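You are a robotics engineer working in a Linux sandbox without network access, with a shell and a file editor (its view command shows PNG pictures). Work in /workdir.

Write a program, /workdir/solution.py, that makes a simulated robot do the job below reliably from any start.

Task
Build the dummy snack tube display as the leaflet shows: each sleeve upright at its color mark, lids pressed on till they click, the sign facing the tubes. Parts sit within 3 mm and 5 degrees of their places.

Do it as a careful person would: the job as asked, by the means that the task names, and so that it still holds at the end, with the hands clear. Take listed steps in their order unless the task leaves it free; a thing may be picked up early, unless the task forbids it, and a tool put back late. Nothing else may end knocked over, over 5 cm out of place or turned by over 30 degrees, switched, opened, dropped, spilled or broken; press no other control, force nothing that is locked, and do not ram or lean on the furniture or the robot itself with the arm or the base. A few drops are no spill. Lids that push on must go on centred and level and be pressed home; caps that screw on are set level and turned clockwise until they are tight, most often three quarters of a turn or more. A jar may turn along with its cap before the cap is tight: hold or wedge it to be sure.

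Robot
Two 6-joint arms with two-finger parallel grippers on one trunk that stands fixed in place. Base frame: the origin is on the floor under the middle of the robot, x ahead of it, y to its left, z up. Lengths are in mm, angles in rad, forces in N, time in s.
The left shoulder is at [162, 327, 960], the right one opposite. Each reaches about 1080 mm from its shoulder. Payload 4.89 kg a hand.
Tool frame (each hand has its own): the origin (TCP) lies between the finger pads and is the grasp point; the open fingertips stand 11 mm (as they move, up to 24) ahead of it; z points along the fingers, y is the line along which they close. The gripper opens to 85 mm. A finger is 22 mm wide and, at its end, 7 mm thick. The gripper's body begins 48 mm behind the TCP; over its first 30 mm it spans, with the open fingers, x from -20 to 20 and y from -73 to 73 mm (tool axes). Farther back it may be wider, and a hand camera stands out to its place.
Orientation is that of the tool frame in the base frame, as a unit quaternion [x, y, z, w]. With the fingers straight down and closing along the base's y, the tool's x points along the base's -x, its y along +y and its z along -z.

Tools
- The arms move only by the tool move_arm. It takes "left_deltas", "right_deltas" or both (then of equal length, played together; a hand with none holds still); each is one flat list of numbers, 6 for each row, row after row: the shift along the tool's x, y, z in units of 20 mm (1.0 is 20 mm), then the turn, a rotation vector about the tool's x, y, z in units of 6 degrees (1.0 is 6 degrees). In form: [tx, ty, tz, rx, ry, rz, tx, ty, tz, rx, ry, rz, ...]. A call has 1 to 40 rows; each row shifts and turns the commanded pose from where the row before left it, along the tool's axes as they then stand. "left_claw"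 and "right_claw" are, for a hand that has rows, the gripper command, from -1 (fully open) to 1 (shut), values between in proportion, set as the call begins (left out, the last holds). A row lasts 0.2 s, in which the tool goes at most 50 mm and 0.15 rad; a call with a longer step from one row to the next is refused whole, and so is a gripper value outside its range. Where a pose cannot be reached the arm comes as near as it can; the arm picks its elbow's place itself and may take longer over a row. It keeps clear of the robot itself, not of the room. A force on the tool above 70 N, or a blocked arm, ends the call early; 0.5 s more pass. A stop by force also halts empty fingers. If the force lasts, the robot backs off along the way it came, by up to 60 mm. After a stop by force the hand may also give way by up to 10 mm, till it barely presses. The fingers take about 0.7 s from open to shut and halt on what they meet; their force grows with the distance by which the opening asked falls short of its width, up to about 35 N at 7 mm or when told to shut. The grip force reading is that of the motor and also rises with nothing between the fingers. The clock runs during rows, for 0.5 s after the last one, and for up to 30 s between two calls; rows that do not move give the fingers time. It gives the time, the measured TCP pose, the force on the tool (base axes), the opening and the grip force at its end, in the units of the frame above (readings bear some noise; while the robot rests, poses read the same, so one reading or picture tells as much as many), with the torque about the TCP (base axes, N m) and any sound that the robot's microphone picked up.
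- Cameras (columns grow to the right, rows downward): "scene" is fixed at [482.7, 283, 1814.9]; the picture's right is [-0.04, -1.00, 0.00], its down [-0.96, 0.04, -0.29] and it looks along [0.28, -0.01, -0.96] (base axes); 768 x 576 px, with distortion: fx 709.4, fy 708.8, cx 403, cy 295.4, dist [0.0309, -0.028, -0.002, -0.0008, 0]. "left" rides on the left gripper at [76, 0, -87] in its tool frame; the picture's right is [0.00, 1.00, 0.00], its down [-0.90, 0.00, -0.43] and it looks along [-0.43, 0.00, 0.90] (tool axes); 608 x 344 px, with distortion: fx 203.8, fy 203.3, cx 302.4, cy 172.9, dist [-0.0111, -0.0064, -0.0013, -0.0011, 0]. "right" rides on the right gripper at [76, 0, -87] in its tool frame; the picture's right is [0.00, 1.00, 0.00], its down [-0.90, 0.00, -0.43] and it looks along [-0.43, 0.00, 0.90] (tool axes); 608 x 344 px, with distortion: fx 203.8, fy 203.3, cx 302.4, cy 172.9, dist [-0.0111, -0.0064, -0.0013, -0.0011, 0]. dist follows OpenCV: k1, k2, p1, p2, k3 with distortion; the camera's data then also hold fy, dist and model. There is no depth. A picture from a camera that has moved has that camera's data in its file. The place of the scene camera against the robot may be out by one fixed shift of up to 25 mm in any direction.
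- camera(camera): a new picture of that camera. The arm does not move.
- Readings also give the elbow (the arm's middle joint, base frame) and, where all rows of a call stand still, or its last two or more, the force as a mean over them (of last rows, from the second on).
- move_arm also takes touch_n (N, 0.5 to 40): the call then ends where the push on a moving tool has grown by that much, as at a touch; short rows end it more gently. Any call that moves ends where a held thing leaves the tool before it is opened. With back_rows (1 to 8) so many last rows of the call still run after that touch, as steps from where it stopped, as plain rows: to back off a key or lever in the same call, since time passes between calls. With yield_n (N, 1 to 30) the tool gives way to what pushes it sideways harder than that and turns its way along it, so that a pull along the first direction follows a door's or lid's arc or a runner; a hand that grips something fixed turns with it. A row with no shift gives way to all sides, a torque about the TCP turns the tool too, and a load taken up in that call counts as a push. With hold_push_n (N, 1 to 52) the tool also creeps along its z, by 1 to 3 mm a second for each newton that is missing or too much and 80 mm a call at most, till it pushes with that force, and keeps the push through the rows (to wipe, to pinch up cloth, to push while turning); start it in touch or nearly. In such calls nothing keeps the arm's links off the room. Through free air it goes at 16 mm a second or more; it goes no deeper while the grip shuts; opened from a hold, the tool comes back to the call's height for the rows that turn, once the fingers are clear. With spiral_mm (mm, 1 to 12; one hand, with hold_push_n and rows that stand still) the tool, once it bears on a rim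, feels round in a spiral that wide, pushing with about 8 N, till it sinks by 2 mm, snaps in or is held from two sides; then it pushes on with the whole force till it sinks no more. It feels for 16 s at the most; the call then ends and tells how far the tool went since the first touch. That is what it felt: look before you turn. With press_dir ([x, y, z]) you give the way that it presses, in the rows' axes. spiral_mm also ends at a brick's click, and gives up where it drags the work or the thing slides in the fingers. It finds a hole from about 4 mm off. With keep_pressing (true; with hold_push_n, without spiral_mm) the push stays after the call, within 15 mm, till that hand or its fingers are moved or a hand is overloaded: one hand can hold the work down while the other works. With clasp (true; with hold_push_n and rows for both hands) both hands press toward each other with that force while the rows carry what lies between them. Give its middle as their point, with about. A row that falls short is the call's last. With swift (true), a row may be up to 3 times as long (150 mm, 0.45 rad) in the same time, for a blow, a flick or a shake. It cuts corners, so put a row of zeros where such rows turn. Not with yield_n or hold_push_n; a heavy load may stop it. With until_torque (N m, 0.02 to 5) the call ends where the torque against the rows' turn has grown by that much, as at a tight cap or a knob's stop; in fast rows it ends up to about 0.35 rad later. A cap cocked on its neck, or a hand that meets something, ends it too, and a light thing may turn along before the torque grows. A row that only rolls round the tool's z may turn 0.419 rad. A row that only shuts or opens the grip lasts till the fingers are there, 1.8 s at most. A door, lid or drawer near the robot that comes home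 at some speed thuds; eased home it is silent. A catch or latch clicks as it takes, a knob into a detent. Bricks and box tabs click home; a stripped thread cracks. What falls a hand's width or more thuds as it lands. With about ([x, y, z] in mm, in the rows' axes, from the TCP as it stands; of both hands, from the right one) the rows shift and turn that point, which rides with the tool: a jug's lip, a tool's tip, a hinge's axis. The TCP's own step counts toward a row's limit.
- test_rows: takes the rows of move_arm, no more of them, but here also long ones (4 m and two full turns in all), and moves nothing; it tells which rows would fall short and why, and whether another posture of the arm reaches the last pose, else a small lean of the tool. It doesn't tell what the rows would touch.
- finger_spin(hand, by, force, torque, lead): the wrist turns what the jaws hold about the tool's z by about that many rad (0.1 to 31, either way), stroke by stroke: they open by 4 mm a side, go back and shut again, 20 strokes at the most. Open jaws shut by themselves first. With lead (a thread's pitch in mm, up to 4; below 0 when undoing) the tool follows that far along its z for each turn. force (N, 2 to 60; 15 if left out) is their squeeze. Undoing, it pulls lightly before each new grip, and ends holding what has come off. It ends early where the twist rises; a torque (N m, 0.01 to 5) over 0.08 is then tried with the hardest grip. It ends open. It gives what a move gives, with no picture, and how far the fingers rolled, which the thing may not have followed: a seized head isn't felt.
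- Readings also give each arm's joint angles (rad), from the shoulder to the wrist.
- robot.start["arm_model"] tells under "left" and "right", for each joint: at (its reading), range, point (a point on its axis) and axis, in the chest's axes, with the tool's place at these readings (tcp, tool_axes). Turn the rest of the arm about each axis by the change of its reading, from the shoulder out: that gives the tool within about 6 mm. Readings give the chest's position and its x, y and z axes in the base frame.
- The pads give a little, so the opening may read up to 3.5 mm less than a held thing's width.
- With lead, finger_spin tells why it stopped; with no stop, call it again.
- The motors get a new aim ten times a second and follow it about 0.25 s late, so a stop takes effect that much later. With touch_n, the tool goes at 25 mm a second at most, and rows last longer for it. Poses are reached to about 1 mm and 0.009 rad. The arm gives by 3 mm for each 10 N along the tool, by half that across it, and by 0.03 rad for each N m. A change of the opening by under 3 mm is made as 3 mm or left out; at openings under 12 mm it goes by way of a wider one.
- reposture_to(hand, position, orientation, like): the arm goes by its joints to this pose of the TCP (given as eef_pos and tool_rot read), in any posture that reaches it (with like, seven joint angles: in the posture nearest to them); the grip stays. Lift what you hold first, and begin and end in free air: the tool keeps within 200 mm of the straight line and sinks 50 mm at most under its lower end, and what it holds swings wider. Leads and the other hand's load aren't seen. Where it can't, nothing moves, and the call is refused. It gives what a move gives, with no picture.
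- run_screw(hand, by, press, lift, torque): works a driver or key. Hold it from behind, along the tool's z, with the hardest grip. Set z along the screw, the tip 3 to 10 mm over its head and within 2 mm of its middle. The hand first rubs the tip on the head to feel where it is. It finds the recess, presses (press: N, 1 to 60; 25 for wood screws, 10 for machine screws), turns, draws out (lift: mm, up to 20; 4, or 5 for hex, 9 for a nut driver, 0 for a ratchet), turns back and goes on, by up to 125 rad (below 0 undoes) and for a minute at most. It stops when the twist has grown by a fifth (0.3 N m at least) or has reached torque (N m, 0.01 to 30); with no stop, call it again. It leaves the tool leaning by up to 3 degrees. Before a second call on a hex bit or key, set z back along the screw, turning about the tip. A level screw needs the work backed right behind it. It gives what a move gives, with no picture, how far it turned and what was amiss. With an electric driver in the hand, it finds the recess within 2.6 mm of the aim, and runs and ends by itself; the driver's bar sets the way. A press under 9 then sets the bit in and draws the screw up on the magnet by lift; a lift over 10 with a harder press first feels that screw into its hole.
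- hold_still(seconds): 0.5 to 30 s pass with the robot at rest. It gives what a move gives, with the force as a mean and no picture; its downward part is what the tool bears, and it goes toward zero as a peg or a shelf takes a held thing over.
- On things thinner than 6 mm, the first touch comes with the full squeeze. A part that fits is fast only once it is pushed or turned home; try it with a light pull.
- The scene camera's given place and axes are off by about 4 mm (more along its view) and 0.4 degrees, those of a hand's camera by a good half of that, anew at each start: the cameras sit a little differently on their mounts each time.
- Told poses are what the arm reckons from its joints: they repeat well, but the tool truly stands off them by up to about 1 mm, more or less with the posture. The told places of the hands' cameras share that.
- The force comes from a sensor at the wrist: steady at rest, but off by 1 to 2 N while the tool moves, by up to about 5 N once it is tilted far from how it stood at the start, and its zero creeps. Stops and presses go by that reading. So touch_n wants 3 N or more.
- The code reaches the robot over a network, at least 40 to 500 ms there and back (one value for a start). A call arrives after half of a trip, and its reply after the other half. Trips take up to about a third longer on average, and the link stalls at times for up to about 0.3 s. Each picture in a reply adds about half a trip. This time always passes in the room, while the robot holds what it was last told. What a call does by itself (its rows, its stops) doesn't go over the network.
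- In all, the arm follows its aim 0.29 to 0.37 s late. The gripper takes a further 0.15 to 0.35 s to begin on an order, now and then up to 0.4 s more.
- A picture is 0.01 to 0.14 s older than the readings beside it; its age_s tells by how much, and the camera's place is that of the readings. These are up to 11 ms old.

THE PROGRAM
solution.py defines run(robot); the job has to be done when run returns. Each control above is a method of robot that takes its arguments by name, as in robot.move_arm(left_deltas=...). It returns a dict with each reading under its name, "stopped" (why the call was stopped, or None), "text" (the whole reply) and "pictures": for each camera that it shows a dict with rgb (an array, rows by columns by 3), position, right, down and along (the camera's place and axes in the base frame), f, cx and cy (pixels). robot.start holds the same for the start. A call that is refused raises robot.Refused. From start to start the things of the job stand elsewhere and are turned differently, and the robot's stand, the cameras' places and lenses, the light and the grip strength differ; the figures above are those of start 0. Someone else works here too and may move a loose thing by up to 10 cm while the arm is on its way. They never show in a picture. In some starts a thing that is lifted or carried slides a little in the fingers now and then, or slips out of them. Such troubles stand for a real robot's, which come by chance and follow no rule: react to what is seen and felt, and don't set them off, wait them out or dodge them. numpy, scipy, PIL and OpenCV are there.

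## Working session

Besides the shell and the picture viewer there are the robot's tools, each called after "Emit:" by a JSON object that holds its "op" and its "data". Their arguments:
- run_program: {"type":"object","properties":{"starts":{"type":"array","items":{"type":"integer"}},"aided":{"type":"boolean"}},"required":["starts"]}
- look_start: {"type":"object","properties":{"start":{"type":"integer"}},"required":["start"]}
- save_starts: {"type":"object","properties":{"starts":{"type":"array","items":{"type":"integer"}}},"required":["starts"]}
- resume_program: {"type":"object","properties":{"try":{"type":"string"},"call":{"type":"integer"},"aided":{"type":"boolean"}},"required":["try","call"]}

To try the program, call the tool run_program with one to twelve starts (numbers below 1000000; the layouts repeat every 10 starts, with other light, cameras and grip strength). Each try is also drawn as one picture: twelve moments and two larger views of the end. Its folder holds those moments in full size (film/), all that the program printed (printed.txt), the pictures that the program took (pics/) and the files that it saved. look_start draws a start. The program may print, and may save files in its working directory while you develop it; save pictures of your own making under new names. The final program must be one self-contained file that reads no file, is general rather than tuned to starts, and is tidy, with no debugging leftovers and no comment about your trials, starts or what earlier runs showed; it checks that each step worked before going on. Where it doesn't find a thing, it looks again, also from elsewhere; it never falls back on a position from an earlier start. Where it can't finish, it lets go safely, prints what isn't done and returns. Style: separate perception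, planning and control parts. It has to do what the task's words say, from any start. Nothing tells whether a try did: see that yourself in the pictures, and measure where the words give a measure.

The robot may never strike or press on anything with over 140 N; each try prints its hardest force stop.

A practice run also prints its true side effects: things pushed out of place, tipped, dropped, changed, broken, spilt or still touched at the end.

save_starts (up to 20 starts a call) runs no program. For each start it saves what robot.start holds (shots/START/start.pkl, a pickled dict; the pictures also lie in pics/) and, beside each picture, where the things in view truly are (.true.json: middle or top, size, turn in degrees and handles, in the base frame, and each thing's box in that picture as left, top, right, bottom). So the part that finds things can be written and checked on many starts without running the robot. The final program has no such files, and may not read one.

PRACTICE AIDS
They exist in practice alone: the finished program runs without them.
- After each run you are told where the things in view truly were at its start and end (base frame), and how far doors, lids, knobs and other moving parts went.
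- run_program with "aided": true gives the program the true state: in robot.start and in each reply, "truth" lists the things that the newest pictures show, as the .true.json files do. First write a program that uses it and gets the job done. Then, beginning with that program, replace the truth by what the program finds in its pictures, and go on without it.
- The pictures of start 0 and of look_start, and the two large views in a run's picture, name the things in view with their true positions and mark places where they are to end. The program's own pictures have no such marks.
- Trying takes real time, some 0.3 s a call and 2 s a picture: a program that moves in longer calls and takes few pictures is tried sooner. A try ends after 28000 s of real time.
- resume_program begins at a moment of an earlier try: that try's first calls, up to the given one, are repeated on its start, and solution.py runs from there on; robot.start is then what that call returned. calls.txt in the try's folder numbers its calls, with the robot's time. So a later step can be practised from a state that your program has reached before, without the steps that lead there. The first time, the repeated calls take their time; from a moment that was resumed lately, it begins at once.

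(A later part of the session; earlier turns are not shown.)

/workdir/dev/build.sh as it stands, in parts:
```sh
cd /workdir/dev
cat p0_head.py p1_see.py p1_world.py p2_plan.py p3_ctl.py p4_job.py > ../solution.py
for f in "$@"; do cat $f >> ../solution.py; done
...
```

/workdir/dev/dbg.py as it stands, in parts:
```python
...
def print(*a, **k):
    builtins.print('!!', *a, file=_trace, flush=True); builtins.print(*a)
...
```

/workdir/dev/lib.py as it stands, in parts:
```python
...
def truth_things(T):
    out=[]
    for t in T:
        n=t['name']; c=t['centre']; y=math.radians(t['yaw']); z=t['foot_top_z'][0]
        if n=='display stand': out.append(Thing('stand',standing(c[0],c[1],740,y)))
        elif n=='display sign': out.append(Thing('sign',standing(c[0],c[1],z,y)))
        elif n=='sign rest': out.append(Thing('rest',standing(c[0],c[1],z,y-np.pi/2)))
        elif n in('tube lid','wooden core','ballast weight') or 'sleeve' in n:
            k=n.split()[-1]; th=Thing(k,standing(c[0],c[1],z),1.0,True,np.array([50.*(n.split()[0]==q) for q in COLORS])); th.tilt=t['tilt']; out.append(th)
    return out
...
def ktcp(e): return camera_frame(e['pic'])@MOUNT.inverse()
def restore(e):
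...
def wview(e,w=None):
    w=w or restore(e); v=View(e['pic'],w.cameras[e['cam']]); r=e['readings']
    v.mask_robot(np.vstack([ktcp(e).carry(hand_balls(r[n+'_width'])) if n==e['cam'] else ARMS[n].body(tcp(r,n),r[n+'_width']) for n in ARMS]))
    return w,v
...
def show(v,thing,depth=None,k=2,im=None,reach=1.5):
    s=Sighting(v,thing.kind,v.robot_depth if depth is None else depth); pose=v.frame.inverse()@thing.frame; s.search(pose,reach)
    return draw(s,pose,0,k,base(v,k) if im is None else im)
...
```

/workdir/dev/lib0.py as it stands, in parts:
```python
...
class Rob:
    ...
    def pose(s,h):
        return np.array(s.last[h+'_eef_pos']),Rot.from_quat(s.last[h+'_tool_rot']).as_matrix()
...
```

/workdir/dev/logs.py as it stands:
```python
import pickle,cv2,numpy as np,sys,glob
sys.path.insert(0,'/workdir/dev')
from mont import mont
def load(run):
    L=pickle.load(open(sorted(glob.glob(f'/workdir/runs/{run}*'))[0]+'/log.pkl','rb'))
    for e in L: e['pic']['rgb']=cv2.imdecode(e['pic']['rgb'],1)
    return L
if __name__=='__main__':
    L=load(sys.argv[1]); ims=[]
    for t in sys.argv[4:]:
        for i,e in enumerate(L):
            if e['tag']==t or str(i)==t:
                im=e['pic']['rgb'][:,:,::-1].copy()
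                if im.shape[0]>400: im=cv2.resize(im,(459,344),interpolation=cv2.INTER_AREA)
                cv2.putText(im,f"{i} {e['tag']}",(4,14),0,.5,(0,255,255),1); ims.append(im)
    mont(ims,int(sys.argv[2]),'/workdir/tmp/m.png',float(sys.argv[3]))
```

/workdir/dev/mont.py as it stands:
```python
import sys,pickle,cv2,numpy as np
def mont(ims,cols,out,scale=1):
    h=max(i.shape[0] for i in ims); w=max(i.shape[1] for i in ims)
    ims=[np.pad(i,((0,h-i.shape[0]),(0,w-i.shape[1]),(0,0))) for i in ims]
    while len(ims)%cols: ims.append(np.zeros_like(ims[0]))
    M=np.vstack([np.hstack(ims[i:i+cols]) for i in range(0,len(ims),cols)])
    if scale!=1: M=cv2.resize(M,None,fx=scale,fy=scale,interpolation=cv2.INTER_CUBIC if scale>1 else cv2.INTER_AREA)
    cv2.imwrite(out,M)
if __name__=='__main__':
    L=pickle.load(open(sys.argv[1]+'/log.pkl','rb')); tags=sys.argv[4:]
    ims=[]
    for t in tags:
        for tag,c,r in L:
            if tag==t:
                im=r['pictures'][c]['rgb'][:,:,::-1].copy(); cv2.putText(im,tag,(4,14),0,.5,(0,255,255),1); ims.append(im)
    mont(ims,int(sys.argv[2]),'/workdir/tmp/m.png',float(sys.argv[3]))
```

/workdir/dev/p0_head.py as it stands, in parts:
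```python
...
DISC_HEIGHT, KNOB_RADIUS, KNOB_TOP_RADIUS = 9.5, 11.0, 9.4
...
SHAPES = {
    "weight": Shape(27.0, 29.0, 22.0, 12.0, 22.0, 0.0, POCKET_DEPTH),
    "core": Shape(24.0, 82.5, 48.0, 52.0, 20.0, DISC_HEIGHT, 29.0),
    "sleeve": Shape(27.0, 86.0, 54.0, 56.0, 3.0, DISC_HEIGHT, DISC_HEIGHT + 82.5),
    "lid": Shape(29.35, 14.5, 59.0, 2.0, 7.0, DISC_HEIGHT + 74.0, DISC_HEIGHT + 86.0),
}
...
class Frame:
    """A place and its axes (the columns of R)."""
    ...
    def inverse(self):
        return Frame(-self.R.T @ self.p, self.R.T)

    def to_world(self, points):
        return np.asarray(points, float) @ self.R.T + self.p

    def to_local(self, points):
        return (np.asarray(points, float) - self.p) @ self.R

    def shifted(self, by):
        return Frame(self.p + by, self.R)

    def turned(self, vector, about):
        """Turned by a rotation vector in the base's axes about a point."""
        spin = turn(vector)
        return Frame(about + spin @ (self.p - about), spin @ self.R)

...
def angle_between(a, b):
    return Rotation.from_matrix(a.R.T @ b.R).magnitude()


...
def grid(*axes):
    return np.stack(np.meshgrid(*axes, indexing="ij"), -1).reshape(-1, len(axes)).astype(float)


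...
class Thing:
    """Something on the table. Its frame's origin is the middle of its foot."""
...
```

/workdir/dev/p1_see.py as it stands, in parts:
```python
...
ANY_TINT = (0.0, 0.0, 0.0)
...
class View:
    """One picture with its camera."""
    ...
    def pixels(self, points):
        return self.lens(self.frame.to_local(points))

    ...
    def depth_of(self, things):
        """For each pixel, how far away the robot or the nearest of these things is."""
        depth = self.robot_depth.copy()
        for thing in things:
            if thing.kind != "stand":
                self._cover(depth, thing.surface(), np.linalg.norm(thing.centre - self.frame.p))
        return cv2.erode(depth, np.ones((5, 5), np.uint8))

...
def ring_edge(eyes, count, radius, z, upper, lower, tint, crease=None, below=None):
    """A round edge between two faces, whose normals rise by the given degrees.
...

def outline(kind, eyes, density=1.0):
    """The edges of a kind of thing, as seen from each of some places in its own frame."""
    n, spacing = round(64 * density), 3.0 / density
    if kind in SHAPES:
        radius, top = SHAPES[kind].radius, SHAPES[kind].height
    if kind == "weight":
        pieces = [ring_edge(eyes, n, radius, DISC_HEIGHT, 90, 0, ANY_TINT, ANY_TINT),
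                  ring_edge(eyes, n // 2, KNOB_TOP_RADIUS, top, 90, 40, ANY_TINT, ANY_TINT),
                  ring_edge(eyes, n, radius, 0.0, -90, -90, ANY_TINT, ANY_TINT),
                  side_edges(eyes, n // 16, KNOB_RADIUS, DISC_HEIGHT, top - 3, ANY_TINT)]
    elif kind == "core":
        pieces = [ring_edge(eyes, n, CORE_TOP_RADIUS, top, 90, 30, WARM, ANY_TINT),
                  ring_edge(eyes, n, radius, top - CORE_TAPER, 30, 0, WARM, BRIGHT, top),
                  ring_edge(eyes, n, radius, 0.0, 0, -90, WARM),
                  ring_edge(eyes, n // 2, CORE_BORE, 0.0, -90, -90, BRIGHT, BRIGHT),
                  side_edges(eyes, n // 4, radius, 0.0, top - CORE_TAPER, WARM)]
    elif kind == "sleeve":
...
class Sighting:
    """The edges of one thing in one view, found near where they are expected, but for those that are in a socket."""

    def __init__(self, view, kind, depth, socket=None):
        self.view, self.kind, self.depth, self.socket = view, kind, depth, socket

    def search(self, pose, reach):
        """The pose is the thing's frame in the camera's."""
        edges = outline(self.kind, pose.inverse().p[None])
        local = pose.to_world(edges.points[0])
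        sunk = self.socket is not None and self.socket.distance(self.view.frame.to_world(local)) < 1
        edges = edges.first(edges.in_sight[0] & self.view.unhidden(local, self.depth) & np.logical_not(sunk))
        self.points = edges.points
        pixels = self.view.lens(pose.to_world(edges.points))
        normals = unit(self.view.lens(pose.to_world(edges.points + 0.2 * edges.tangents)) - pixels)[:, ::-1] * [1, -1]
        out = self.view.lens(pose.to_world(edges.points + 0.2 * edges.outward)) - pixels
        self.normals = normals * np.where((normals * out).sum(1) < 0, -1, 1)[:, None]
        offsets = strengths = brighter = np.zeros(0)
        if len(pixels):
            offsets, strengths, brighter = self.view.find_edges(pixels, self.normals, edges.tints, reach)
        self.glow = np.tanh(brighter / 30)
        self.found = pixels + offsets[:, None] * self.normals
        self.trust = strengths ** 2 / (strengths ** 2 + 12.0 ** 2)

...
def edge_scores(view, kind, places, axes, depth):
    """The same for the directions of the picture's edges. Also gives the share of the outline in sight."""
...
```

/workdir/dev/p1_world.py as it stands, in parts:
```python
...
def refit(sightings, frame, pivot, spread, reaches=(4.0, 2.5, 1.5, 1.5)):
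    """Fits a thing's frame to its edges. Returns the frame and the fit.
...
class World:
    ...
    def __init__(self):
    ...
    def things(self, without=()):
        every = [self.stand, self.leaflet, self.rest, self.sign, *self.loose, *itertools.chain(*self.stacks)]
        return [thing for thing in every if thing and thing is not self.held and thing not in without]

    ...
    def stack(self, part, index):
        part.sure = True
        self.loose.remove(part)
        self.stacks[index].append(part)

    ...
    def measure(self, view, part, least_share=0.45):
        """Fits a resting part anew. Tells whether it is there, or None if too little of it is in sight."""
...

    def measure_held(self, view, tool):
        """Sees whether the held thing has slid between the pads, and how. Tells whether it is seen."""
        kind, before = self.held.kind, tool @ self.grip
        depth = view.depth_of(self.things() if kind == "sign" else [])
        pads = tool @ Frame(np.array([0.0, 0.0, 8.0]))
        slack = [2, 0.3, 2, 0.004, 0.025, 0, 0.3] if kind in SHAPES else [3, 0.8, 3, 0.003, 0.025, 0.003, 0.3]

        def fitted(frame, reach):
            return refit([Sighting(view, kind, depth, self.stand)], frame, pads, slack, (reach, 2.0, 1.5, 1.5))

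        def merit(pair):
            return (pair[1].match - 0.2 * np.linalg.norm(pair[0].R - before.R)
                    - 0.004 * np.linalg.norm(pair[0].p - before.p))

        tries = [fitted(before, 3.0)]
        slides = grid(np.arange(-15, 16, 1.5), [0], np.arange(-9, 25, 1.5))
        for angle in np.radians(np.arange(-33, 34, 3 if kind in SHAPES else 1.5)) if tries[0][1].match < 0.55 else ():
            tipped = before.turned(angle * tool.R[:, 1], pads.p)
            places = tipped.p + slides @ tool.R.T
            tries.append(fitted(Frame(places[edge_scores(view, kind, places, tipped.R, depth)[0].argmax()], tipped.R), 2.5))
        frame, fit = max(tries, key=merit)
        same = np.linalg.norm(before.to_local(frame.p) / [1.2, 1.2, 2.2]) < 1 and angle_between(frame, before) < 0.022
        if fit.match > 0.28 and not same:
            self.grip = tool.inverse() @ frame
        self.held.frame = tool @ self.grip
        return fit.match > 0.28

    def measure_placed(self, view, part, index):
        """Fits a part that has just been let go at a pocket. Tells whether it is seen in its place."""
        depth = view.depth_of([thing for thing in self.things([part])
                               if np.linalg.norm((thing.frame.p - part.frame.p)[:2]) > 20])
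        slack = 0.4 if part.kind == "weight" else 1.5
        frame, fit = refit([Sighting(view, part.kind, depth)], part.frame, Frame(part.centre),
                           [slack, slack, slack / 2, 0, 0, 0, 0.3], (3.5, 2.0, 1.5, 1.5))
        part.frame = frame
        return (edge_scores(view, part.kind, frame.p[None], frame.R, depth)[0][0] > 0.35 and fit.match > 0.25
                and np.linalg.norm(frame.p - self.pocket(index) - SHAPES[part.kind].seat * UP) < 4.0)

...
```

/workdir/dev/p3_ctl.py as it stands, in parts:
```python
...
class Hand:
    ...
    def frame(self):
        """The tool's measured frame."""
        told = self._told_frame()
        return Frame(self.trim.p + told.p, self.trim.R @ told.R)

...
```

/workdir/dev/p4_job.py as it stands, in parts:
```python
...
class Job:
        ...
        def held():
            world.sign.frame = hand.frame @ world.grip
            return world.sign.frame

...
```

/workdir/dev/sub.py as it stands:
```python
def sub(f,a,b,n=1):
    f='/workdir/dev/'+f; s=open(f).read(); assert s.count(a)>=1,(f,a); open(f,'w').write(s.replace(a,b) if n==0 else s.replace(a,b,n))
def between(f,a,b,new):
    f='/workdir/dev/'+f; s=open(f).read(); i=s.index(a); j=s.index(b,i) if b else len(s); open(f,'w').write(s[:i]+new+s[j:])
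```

View /workdir/tmp/m.png

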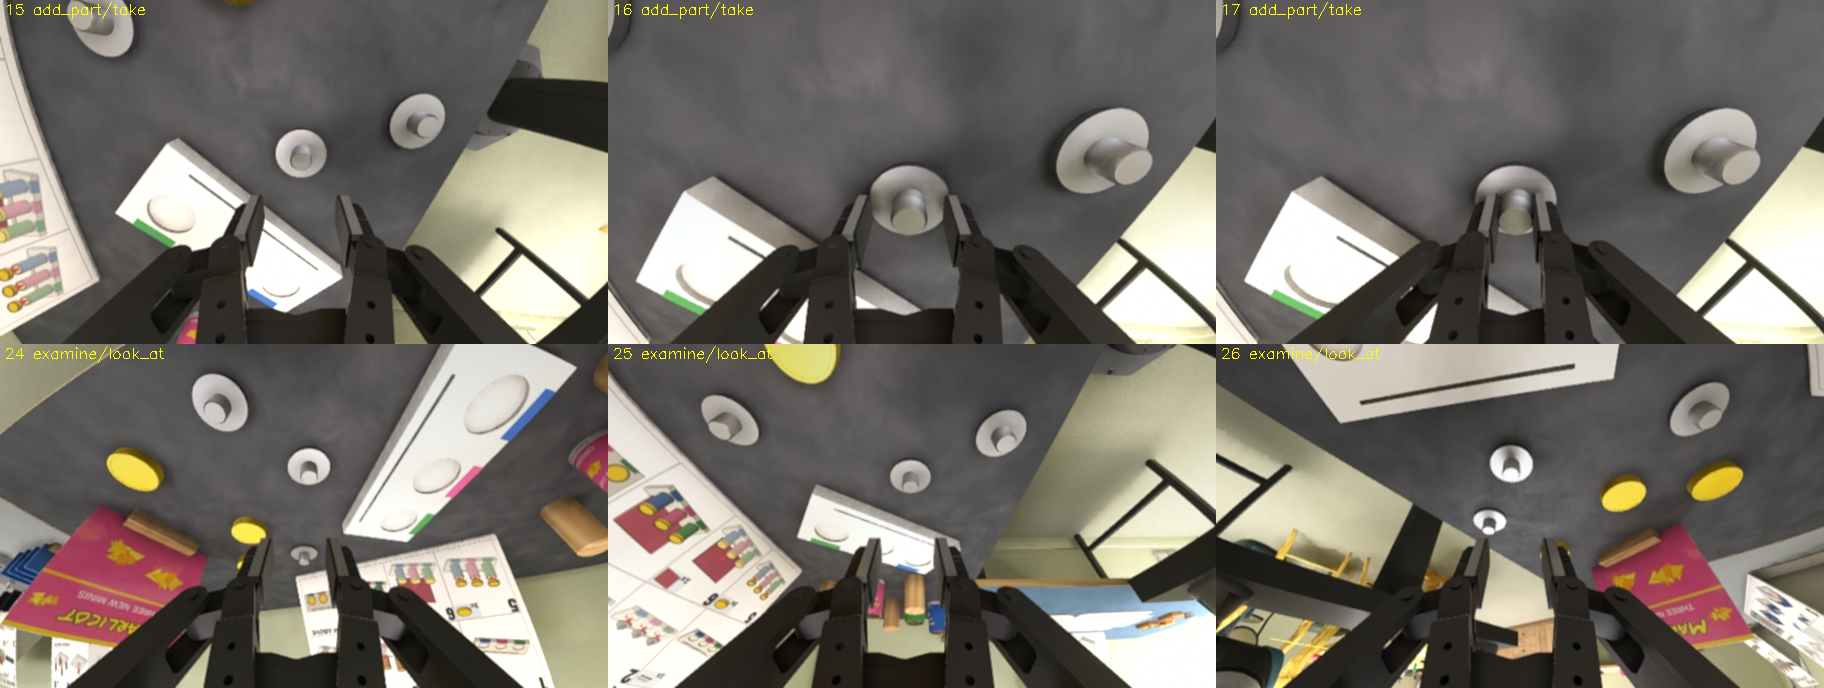

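```bash
cd /workdir/dev && cat > t3.py <<'E'
exec(open('lib.py').read())
L=pickle.load(open('/workdir/runs/017_start22/log.pkl','rb'))
print(collections.Counter(e['tag'] for e in L))
e=[e for e in L if 'line_up' in e['tag'] or 'insert' in e['tag']][0]
w=pickle.loads(e['world']); print({k:(type(v).__name__, list(v.keys()) if isinstance(v,dict) else '') for k,v in w.items()})
E
python3 t3.py; cat t_held.py
```

```text
Counter({'add_part/take': 38, 'insert/line_up': 29, 'add_part': 12, 'get_bearings/look_at': 9, 'press_lid': 6, 'add_sign/insert_sign': 5, 'inspect_sign/look_at': 4, 'add_sign/take_sign': 3, 'add_sign': 2, 'get_bearings': 1, 'add_part/search': 1})
{'table_z': ('float64', ''), 'cameras': ('dict', ['scene', 'left', 'right']), 'stand': ('dict', ['kind', 'frame', 'error', 'votes', '_type', '_id']), 'leaflet': ('dict', ['kind', 'frame', 'error', 'votes', '_type', '_id']), 'rest': ('dict', ['kind', 'frame', 'error', 'votes', '_type', '_id']), 'sign': ('dict', ['kind', 'frame', 'error', 'votes', '_type', '_id']), 'marks': ('list', ''), 'loose': ('list', ''), 'stacks': ('list', ''), 'held': ('dict', ['kind', 'frame', 'error', 'votes', '_type', '_id']), 'last_seen': ('ndarray', ''), 'trodden': ('list', ''), '_type': ('str', ''), '_id': ('int', '')}
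exec(open('/workdir/dev/lib.py').read())
C=pickle.load(open('/workdir/tmp/cal.pkl','rb'))
P=[]
for run in C:
    L=load(run); corr=small(C[run][0]); tz=740+C[run][1]
    for i,e in enumerate(L):
        kind=e['tag'][5:]
        if not e['tag'].startswith('grip_') or i+2>=len(L) or L[i+2]['tag']!='over_'+kind: continue
        T=truth_things(e['truth']); h=ktcp(e)
        t=min([t for t in T if t.kind==kind],key=lambda t:np.linalg.norm(t.frame.p[:2]-h.p[:2]))
        if np.linalg.norm(t.frame.p[:2]-h.p[:2])>20 or t.tilt>1 or L[i+2]['readings'][e['cam']+'_width']<SHAPES[kind].grip_width-8: continue
        T2=[q for q in truth_things(L[i+2]['truth']) if q.kind==kind]; h2=ktcp(L[i+2])
        if not T2: continue
        t2=min(T2,key=lambda t:np.linalg.norm(t.frame.p-h2.p))
        if np.linalg.norm(h2.to_local(t2.frame.p)-h.to_local(t.frame.p))>2.2: print('slid',run,kind,h2.to_local(t2.frame.p)-h.to_local(t.frame.p),t2.tilt); continue
        P.append((kind,standing(*t.frame.p[:2],tz),e,L[i+2],corr))
def trial(glow,gamma=1,kinds=SHAPES):
  for kind in kinds:
    R=[]
    for k,F,e,e2,corr in P:
        if k!=kind: continue
        v,v2=mkview(e,corr),mkview(e2,corr)
        if gamma!=1:
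            for x in(v,v2): x.rgb=(255*(x.rgb/255)**gamma).astype(np.float32)
        F,f=refit([Sighting(v,kind,v.depth_of([]))],F,F,[2,2,0,0,0,0,glow],(4,2.5,1.5,1.5))
        G=ktcp(e).inverse()@F; K=ktcp(e2); pads=K@Frame(np.array([0,0,8.]))
        F2,f2=refit([Sighting(v2,kind,v2.depth_of([]))],K@G,pads,[2,.3,2,.004,.025,0,glow],(3.,2.,1.5,1.5))
        R.append(np.r_[(K.inverse()@F2).p-G.p,np.degrees(Rotation.from_matrix((K.inverse()@F2).R@G.R.T).as_rotvec()[1]),G.p[1],f2.match,f2.values[-1],f.values[-1]])
    R=np.array(R); print(f' {kind:7}n{len(R)} mean',R.mean(0),'sd',R.std(0),'max',np.abs(R[:,:4]).max(0),'minmatch',R[:,5].min().round(2))
```

```bash
cd /workdir/dev && cat > mk_held.py <<'E'
exec(open('lib.py').read())
import os
out=[]
for d in sorted(glob.glob('/workdir/runs/0*')):
    n=os.path.basename(d)
    if int(n[:3])<11 or not os.path.exists(d+'/log.pkl'): continue
    L=load(n); last=None
    for i,e in enumerate(L):
        if 'world' not in e or e['cam']=='scene' or not e['truth']: continue
        if e['tag'].endswith('take'): last=e; grip=None
        if not e['tag'].endswith('line_up') or last is None: continue
        w=restore(e)
        if not w.held: continue
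        kind=w.held.kind
        if grip is None:
            w0=restore(last)
            for t in w0.things(): t.sure=True
            w0,v0=wview(last,w0); tool=ktcp(last)
            part=min([p for p in w0.loose if p.kind==kind],key=lambda p:np.linalg.norm(p.centre-tool.p))
            part.frame=part.frame.shifted(-tool.to_local(part.centre)[1]*tool.R[:,1]); w0.measure(v0,part,least_share=.25)
            grip=tool.inverse()@part.frame
            t0=min([t for t in last['truth'] if t['name'].endswith(kind)],key=lambda t:np.linalg.norm(t['centre']-part.centre))
            c0=tool.to_local(t0['centre'])
        tool=ktcp(e); ts=[t for t in e['truth'] if t['name'].endswith(kind)]
        if not ts: continue
        t=min(ts,key=lambda t:np.linalg.norm(t['centre']-tool.p))
        out.append(dict(id=f'{n}:{i}',e=e,kind=kind,grip=grip,slid=tool.to_local(t['centre'])-c0,tilt=t['tilt'],tool_tilt=np.degrees((tool@grip).tilt)))
pickle.dump(out,open('../tmp/held.pkl','wb')); print(len(out), collections.Counter(o['kind'] for o in out))
for o in out:
    if np.linalg.norm(o['slid'])>1.8 or abs(o['tilt']-o['tool_tilt'])>1.6: print(o['id'],o['kind'],o['slid'],o['tilt'],round(o['tool_tilt'],1))
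E
python3 mk_held.py
```

```text
433 Counter({'sleeve': 141, 'weight': 119, 'core': 105, 'lid': 68})
012_start20:84 sleeve [ 0.08  0.35 -0.76] 2 0.2
012_start20:128 sleeve [0.83 0.17 0.3 ] 2 0.2
012_start20:129 sleeve [ 0.41  0.03 -0.01] 0 1.9
012_start20:130 sleeve [ 0.31 -0.21 -0.2 ] 0 1.9
012_start20:132 sleeve [ 0.82  0.38 -0.04] 0 4.0
012_start20:133 sleeve [ 0.5   0.37 -0.41] 0 4.0
017_start23:31 weight [-0.52  0.78  3.52] 0 0.2
017_start23:32 weight [-0.57  0.19  3.29] 0 0.1
017_start23:37 core [12.82 -1.27 20.  ] 29 0.5
017_start23:43 core [-0.3   0.16 -0.23] 6 0.0
017_start23:44 core [ 0.24 -0.24  0.52] 1 5.7
017_start23:45 core [ 0.16 -0.15  0.14] 1 5.7
017_start23:56 core [-1.71 -0.85  0.32] 0 0.4
017_start23:57 core [-2.29 -0.38  0.2 ] 0 0.3
017_start27:26 weight [-1.    2.01 -0.25] 0 0.4
017_start27:28 weight [-0.62  1.62  0.58] 0 0.3
018_start25:23 weight [-0.17 -0.42 -0.45] 6 9.7
```

```bash
cd /workdir/dev && cat > t_held.py <<'E'
exec(open('/workdir/dev/lib.py').read())
from multiprocessing import Pool
import time
H=pickle.load(open('/workdir/tmp/held.pkl','rb'))
def one(a):
    k,n=a; o=H[k]; e=o['e']; w=restore(e)
    for t in w.things()+[w.held]: t.sure=True
    w,v=wview(e,w); tool=ktcp(e); ref=o['grip']; res=[]
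    rng=np.random.default_rng(k)
    for j in range(n):
        g=ref
        if j:
            ang=rng.uniform(0,2*np.pi); d=rng.uniform(2,8); rot=np.radians(rng.uniform(-10,10))*(rng.random()<.6)
            g=ref.turned([0,rot,0],np.array([0,0,8.])).shifted(d*np.array([np.cos(ang),0,np.sin(ang)]))
        w.grip=g; t=time.process_time(); ok=w.measure_held(v,tool)
        res.append((o['id'],o['kind'],j,ok,w.grip is g,w.grip.p-ref.p,np.degrees(Rotation.from_matrix(w.grip.R@ref.R.T).as_rotvec()[1]),time.process_time()-t))
    return res
def test(kinds=SHAPES,n=3,every=1,verbose=8):
    ks=[k for k,o in enumerate(H) if o['kind'] in kinds and np.linalg.norm(o['slid'])<1.8 and abs(o['tilt']-o['tool_tilt'])<1.6 and not (o['id'].startswith('012_start20') and int(o['id'].split(':')[1])>60)][::every]
    with Pool(2) as p: R=[r for rs in p.map(one,[(k,n) for k in ks]) for r in rs]
    for kind in kinds:
        for pert in (0,1):
            S=[r for r in R if r[1]==kind and bool(r[2])==pert]
            if not S: continue
            bad=[r for r in S if not r[3] or abs(r[5][0])>1.5 or abs(r[5][2])>2.5 or abs(r[6])>2]
            G=np.array([np.r_[r[5],r[6]] for r in S if not any(r is b for b in bad)])
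            print(kind,'perturbed' if pert else 'same',f'n{len(S)} bad {len(bad)} kept {sum(r[4] for r in S)} mean',G.mean(0),'sd',G.std(0),f't{np.mean([r[7] for r in S]):.2f}')
            for r in bad[:verbose]: print('    ',r[0],r[2],r[3],r[5],round(r[6],1))
if __name__=='__main__': test(sys.argv[1:] or SHAPES)
E
export OMP_NUM_THREADS=1 OPENBLAS_NUM_THREADS=1; time python3 t_held.py
```

```text
weight same n114 bad 4 kept 110 mean [0. 0. 0. 0.] sd [0. 0. 0. 0.] t0.03
     013_start20:48 0 True [-4.    0.06  4.15] 0.1
     013_start20:49 0 True [-4.03  0.08  4.26] 0.2
     018_start25:19 0 True [ 1.14 -0.01  1.5 ] -11.2
     018_start25:22 0 True [ 2.83  0.02 -0.34] -9.8
weight perturbed n228 bad 51 kept 12 mean [ 0.26  0.   -0.19  0.58] sd [0.45 0.05 0.65 0.59] t0.35
     011_start20:14 2 True [1.59 0.   4.05] 6.6
     011_start21:20 1 True [0.1  0.01 3.52] -16.4
     012_start20:19 2 True [0.4  0.   1.52] -2.1
     012_start21:13 2 True [ 1.64  0.   -2.05] 0.0
     012_start21:14 2 True [-0.75  0.01  5.75] 4.7
     012_start21:20 1 True [ 0.88 -0.03  1.97] -16.6
     012_start21:20 2 True [ 0.33 -0.02  3.09] -16.4
     013_start20:40 2 True [ 2.78  0.   -1.66] 4.9
core same n99 bad 3 kept 96 mean [0. 0. 0. 0.] sd [0. 0. 0. 0.] t0.33
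     011_start20:53 0 True [ 1.01  0.03 -3.63] 0.7
     013_start21:49 0 True [-3.42  0.17  0.59] 0.1
     013_start21:50 0 True [-3.47  0.23  0.73] 0.1
core perturbed n198 bad 9 kept 3 mean [-0.05 -0.    0.44  0.37] sd [0.34 0.07 0.54 0.31] t0.57
     011_start20:53 1 True [ 2.03  0.   -3.64] 0.0
     011_start20:53 2 True [ 1.    0.03 -3.61] 0.7
     013_start21:49 1 True [-3.47  0.18  0.65] 0.1
     013_start21:49 2 True [-3.49  0.17  0.74] 0.2
     013_start21:50 1 True [-3.39  0.22  0.61] 0.1
     013_start21:50 2 True [-3.45  0.22  0.7 ] 0.1
     017_start27:45 1 True [2.22 0.03 2.95] 2.8
     017_start27:45 2 True [3.82 0.05 3.94] 4.2
sleeve same n85 bad 0 kept 85 mean [0. 0. 0. 0.] sd [0. 0. 0. 0.] t0.02
sleeve perturbed n170 bad 24 kept 7 mean [ 0.21 -0.06 -0.15  0.04] sd [0.31 0.1  0.51 0.24] t0.45
     012_start20:49 1 True [-4.14 -0.07  1.74] -1.7
     012_start20:49 2 True [-4.11 -0.06  1.73] -1.7
     012_start20:56 1 True [-0.63 -0.17  2.82] 0.7
     012_start20:56 2 True [-0.73 -0.2   3.18] 0.8
     012_start20:58 2 True [-0.83 -0.17  2.85] 0.6
     013_start20:86 2 True [-3.98 -0.04  2.87] 0.4
     017_start23:62 1 True [ 0.54 -0.1   0.74] 2.1
     017_start23:63 1 True [ 0.38 -0.14  0.96] 2.2
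lid same n68 bad 2 kept 66 mean [0. 0. 0. 0.] sd [0. 0. 0. 0.] t0.02
     013_start21:86 0 True [-1.13 -0.22  1.74] -3.5
     013_start21:87 0 True [-2.14 -0.15  2.57] -9.0
lid perturbed n136 bad 35 kept 2 mean [-0.   -0.01 -0.12 -0.62] sd [0.43 0.07 0.59 0.62] t0.31
     013_start20:99 1 True [-1.04 -0.    1.17] -4.9
     013_start20:99 2 True [-1.55  0.01  1.46] -6.6
     013_start20:100 1 True [-1.66  0.    1.53] -6.9
     013_start20:100 2 True [-1.2  -0.01  1.28] -5.5
     013_start21:86 1 True [-2.92 -0.2   3.09] -11.6
     013_start21:86 2 True [-1.09 -0.2   1.73] -3.4
     013_start21:87 1 True [-2.19 -0.15  2.57] -9.1
     013_start21:87 2 True [-2.15 -0.16  2.58] -8.6
real	3m2.022s
user	5m56.587s
sys	0m3.100s
```

```bash
cd /workdir/dev && cat > t3.py <<'E'
exec(open('lib.py').read())
H=pickle.load(open('/workdir/tmp/held.pkl','rb')); ims=[]
for o in H:
    e=o['e']; w=restore(e); tool=ktcp(e); kind=o['kind']
    st=[t for t in e['truth'] if t['name']=='display stand']
    t=min([t for t in e['truth'] if t['name'].endswith(kind)],key=lambda t:np.linalg.norm(t['centre']-tool.p))
    off=w.stand.centre-st[0]['centre'] if st else 0
    d=tool.to_local(t['centre']+off)-Thing(kind,o['grip']).centre; o['off']=d
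    if np.linalg.norm(d)>2: print(o['id'],kind,d,o['slid'],o['tilt'])
    if o['id'] in('013_start20:48','011_start20:53','013_start21:49','013_start20:99','013_start21:86','012_start20:49'):
        for t in w.things()+[w.held]: t.sure=True
        w,v=wview(e,w); k=3; im=show(v,Thing(kind,tool@o['grip']),k=k); c=v.pixels(tool.p); x,y=(c*k).astype(int)
        im=im[y-300:y+250,x-300:x+300].copy(); cv2.putText(im,o['id'],(4,20),0,.7,(0,255,255),2); ims.append(im)
pickle.dump(H,open('/workdir/tmp/held.pkl','wb'))
mont(ims,3,'../tmp/m.png',1)
E
python3 t3.py
```

```text
011_start20:53 core [-4.68  1.95  0.26] [-0.4  -0.81 -0.7 ] 0
012_start20:75 sleeve [ 1.03  0.7  -1.75] [ 0.86  0.6  -0.97] 1
012_start20:131 sleeve [ 1.63  0.29 -1.3 ] [ 1.03  0.26 -0.41] 2
013_start20:48 weight [-3.8   0.42  3.94] [ 0.15  0.39 -0.73] 0
013_start20:49 weight [-4.54 -0.15  4.87] [-0.47 -0.1  -0.15] 0
013_start20:61 core [ 1.81  0.07 -1.6 ] [ 0.52 -0.08 -0.19] 0
013_start21:49 core [-2.39 -0.54 -0.91] [ 0.58 -0.19  0.77] 0
013_start21:50 core [-2.8  -0.69 -0.98] [ 0.49 -0.44  0.76] 0
013_start21:65 sleeve [-0.33 -0.4  -2.01] [ 0.09 -0.2  -0.25] 0
013_start21:78 lid [-0.71 -0.75 -1.86] [-0.71 -0.32 -0.  ] 0
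017_start23:31 weight [0.17 0.51 3.62] [-0.52  0.78  3.52] 0
017_start23:32 weight [ 0.43 -0.49  3.26] [-0.57  0.19  3.29] 0
017_start23:37 core [12.42 -0.65 18.84] [12.82 -1.27 20.  ] 29
017_start23:43 core [-3.28  1.22 -3.29] [-0.3   0.16 -0.23] 6
017_start23:44 core [-2.76  0.82 -2.95] [ 0.24 -0.24  0.52] 1
017_start23:45 core [-3.02  1.   -3.48] [ 0.16 -0.15  0.14] 1
017_start23:100 lid [ 1.14  0.96 -1.51] [0.24 0.5  0.4 ] 0
017_start25:41 core [ 0.54 -1.49 -1.36] [ 0.51 -0.83  0.34] 0
017_start26:67 sleeve [ 2.09 -0.06 -0.64] [1.43 0.33 0.59] 0
017_start28:52 core [ 1.34  0.05 -1.83] [-0.25 -0.73  0.07] 1
017_start29:43 core [ 2.48  0.32 -1.26] [-0.51 -0.06 -0.59] 0
017_start29:44 core [ 3.68  0.78 -1.2 ] [ 0.13  0.42 -0.58] 0
017_start29:45 core [ 3.57  0.83 -1.35] [-0.01  0.46 -0.78] 0
017_start29:46 core [ 3.67  0.7  -0.73] [ 0.09  0.34 -0.09] 0
018_start25:64 core [ 1.29  0.95 -1.22] [ 0.74 -0.21  0.18] 0
018_start25:65 core [ 1.55  0.24 -1.38] [ 0.68 -0.09 -0.22] 0
018_start25:97 lid [ 1.15 -1.1  -1.57] [ 0.35  0.88 -0.36] 0
018_start25:98 lid [ 1.23 -1.33 -1.32] [ 0.43  0.65 -0.2 ] 0
```

View /workdir/tmp/m.png

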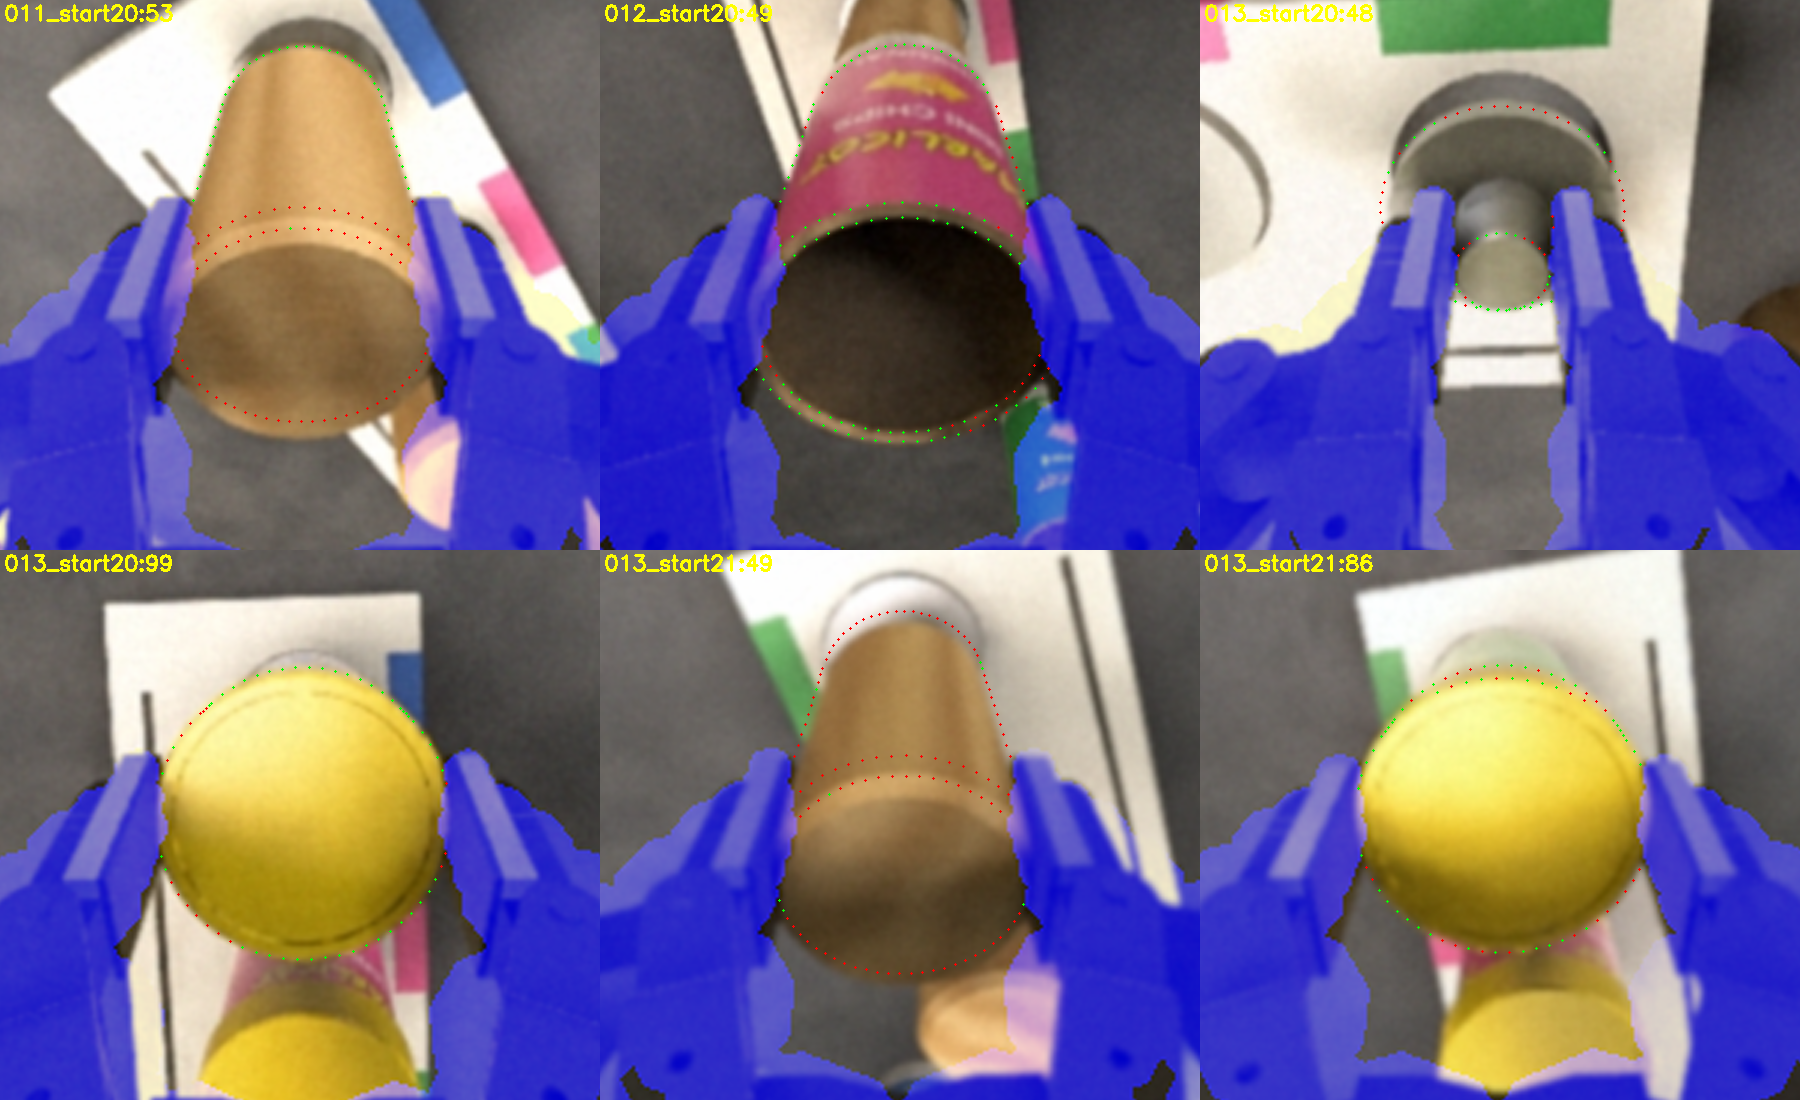

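```bash
cd /workdir/dev && python3 - <<'E'
from sub import *
sub('p1_see.py','''def outline(kind, eyes, density=1.0):
    """The edges of a kind of thing, as seen from each of some places in its own frame."""''','''def outline(kind, eyes, density=1.0, aloft=False):
    """The edges of a kind of thing, as seen from each of some places in its own frame.

    A weight's side mirrors what it stands on, so its lower edge shows only when it is aloft.
    """''')
sub('p1_see.py','''ring_edge(eyes, n // 2, KNOB_TOP_RADIUS, top, 90, 40, ANY_TINT, ANY_TINT),
                  ring_edge(eyes, n, radius, 0.0, -90, -90, ANY_TINT, ANY_TINT),''','''ring_edge(eyes, n if aloft else n // 2, KNOB_TOP_RADIUS, top, 90, 40, ANY_TINT, ANY_TINT),
                  ring_edge(eyes, n, radius, 0.0, 0 if aloft else -90, -90, ANY_TINT, ANY_TINT),''')
sub('p1_see.py','''    def __init__(self, view, kind, depth, socket=None):
        self.view, self.kind, self.depth, self.socket = view, kind, depth, socket''','''    def __init__(self, view, kind, depth, socket=None, aloft=False):
        self.view, self.kind, self.depth, self.socket, self.aloft = view, kind, depth, socket, aloft''')
sub('p1_see.py','outline(self.kind, pose.inverse().p[None])','outline(self.kind, pose.inverse().p[None], aloft=self.aloft)')
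between('p1_world.py','    def measure_held(','    def measure_placed','''    def measure_held(self, view, tool):
        """Sees whether the held thing has slid or turned between the pads, and how. Tells whether it is seen."""
        kind, before = self.held.kind, tool @ self.grip
        depth = view.depth_of(self.things() if kind == "sign" else [])
        pads = tool @ Frame(np.array([0.0, 0.0, 8.0]))
        loose = np.array([2, 0.3, 2, 0.004, 0.025, 0] if kind in SHAPES else [3, 0.8, 3, 0.003, 0.025, 0.003])

        def fitted(frame, slack, doubt):
            sighting = Sighting(view, kind, depth, self.stand, aloft=True)
            frame, fit = refit([sighting], frame, pads, [*slack, 0.3], (2.5, 2.0, 1.5, 1.5))
            return fit.match - doubt - P[0] * angle_between(frame, before), fit.match, frame

        def slid(angle):
            tipped = before.turned(angle * tool.R[:, 1], pads.p)
            places = tipped.p + grid(np.arange(-15, 16, 1.5), [0], np.arange(-9, 25, 1.5)) @ tool.R.T
            return Frame(places[edge_scores(view, kind, places, tipped.R, depth)[0].argmax()], tipped.R)

        unmoved = fitted(before, np.minimum(loose, [P[1]] * 3 + [0.004] * 3), 0.0)
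        tries = [unmoved]
        if unmoved[1] < P[4]:
            tries += [fitted(frame, loose * [1, 1, 1, 1, 0.1, 1], P[2]) for frame in (before, slid(0.0))]
            tries += [fitted(slid(angle), loose, P[3]) for angle in np.radians(np.arange(-33, 34, 3 if kind in SHAPES else 1.5))]
        _, match, frame = max(tries, key=lambda fit: fit[0])
        if match > 0.28 and frame is not unmoved[2]:
            self.grip = tool.inverse() @ frame
        self.held.frame = tool @ self.grip
        return match > 0.28

''')
sub('t_held.py',"np.linalg.norm(o['slid'])<1.8 and","np.linalg.norm(o['slid'])<1.8 and np.linalg.norm(o['off'])<2 and")
sub('t_held.py',"if __name__=='__main__': test(sys.argv[1:] or SHAPES)","P=[.3,.4,.05,.1,.8]\nif __name__=='__main__': test(sys.argv[1:] or SHAPES,every=2)")
E
export OMP_NUM_THREADS=1 OPENBLAS_NUM_THREADS=1; time python3 t_held.py
```

```text
weight same n54 bad 1 kept 50 mean [-0.01 -0.01  0.02  0.02] sd [0.27 0.04 0.31 0.18] t0.30
     017_start27:27 0 True [-1.56  0.07  1.58] 0.0
weight perturbed n108 bad 21 kept 4 mean [-0.22 -0.01  0.26  0.37] sd [0.38 0.05 0.52 0.67] t0.48
     011_start21:13 1 True [ 2.59  0.09 -1.49] -10.0
     011_start21:13 2 True [-5.31  0.13  6.3 ] -17.3
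     011_start21:25 2 True [0.62 0.   6.29] 5.6
     012_start20:19 2 True [-0.53 -0.05 -0.56] -2.1
     012_start21:13 1 True [-1.28  0.    3.09] 0.0
     012_start21:19 2 True [ 0.11 -0.04  0.17] 2.3
     013_start21:13 1 True [-0.16  0.04 -3.44] -4.0
     013_start21:23 2 True [-0.02 -0.05  0.27] 2.1
core same n45 bad 0 kept 44 mean [-0.02  0.    0.03  0.  ] sd [0.13 0.02 0.21 0.  ] t0.64
core perturbed n90 bad 1 kept 0 mean [-0.14 -0.    0.41  0.24] sd [0.38 0.07 0.51 0.31] t0.62
     012_start21:43 2 True [-1.62 -0.1   1.26] -0.0
sleeve same n42 bad 0 kept 41 mean [ 0.01 -0.   -0.01 -0.  ] sd [0.05 0.02 0.09 0.01] t0.56
sleeve perturbed n84 bad 3 kept 0 mean [ 0.16 -0.07 -0.13  0.02] sd [0.25 0.1  0.32 0.12] t0.58
     012_start20:49 1 True [-4.14 -0.07  1.74] -1.7
     012_start20:49 2 True [-4.11 -0.06  1.73] -1.7
     017_start27:58 2 True [-11.24   0.1   -5.22] -8.8
lid same n32 bad 1 kept 31 mean [0. 0. 0. 0.] sd [0. 0. 0. 0.] t0.34
     013_start21:87 0 True [-2.14 -0.15  2.57] -9.0
lid perturbed n64 bad 12 kept 0 mean [ 0.04 -0.   -0.14 -0.49] sd [0.36 0.07 0.46 0.65] t0.41
     013_start20:99 1 True [-1.04 -0.    1.17] -4.9
     013_start20:99 2 True [-1.55  0.01  1.46] -6.6
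     013_start21:87 1 True [-2.19 -0.15  2.57] -9.1
     013_start21:87 2 True [-2.15 -0.16  2.58] -8.6
     017_start22:91 1 True [-1.68 -0.11  1.45] -6.5
     017_start22:91 2 True [-2.11 -0.09  1.6 ] -8.8
     017_start25:79 1 True [ 1.64  0.01 -1.  ] 5.0
     017_start26:74 2 True [-1.15  0.12  1.32] -7.2
real	2m16.124s
user	4m24.646s
sys	0m1.682s
```

```bash
cd /workdir/dev && cat > t3.py <<'E'
exec(open('lib.py').read())
H=pickle.load(open('/workdir/tmp/held.pkl','rb')); ims=[]
rs=np.arange(22,34,.25)
P=[]
for o in H:
    if o['kind']!='lid' or np.linalg.norm(o['off'])>2: continue
    e=o['e']; w=restore(e); tool=ktcp(e); v=View(e['pic'],w.cameras[e['cam']]); F=tool@o['grip']
    g=np.array(e['pic']['rgb'],np.float32)
    ang=np.radians(np.arange(0,360,1.)); x=F.to_local(v.frame.p); a0=np.arctan2(x[1],x[0])
    pts=np.stack([np.outer(rs,np.cos(ang+a0-np.pi/2)),np.outer(rs,np.sin(ang+a0-np.pi/2)),np.full((len(rs),360),14.5)],-1)
    px=v.pixels(F.to_world(pts)).astype(np.float32)
    im=cv2.remap(g,px,None,cv2.INTER_CUBIC); P.append(im)
    if o['id'] in ('013_start20:99','013_start21:87','017_start22:91','017_start25:79','017_start26:74','018_start24:75'):
        im=cv2.resize(np.clip(im[:,:,::-1],0,255).astype(np.uint8),None,fx=3,fy=3,interpolation=cv2.INTER_CUBIC)
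        for r in (26,29.35): im[int((r-22)*12+1),::12]=(255,0,0)
        ims.append(im)
M=np.mean(P,0); ims.append(cv2.resize(np.clip(M[:,:,::-1],0,255).astype(np.uint8),None,fx=3,fy=3,interpolation=cv2.INTER_CUBIC))
for a in (90,270): print(np.c_[rs,M[:,a-25:a+25].mean(1)][8:40:2].round(1).tolist())
mont(ims,1,'../tmp/m.png',1)
E
python3 t3.py
```

```text
[[24.0, 220.3, 198.1, 70.3], [24.5, 220.8, 198.4, 70.4], [25.0, 218.9, 196.0, 67.8], [25.5, 216.3, 193.1, 64.7], [26.0, 218.3, 195.3, 66.9], [26.5, 221.8, 199.4, 71.2], [27.0, 222.9, 201.0, 72.6], [27.5, 223.6, 201.9, 72.8], [28.0, 226.0, 203.9, 73.5], [28.5, 227.9, 204.9, 74.4], [29.0, 225.3, 200.3, 73.8], [29.5, 214.9, 187.3, 69.7], [30.0, 202.7, 173.5, 66.8], [30.5, 198.3, 168.7, 70.8], [31.0, 198.2, 168.8, 76.6], [31.5, 197.9, 169.2, 80.9]]
[[24.0, 186.5, 157.4, 42.0], [24.5, 185.0, 156.3, 43.6], [25.0, 178.2, 150.0, 41.0], [25.5, 164.4, 136.8, 31.7], [26.0, 152.5, 125.2, 22.4], [26.5, 154.4, 127.0, 23.2], [27.0, 167.6, 139.8, 33.4], [27.5, 180.5, 152.4, 44.1], [28.0, 186.6, 158.7, 51.7], [28.5, 185.5, 158.7, 58.8], [29.0, 175.7, 151.1, 64.4], [29.5, 155.7, 134.0, 64.6], [30.0, 131.2, 113.0, 61.3], [30.5, 111.7, 97.0, 59.8], [31.0, 101.8, 90.1, 62.5], [31.5, 99.5, 89.7, 67.4]]
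```

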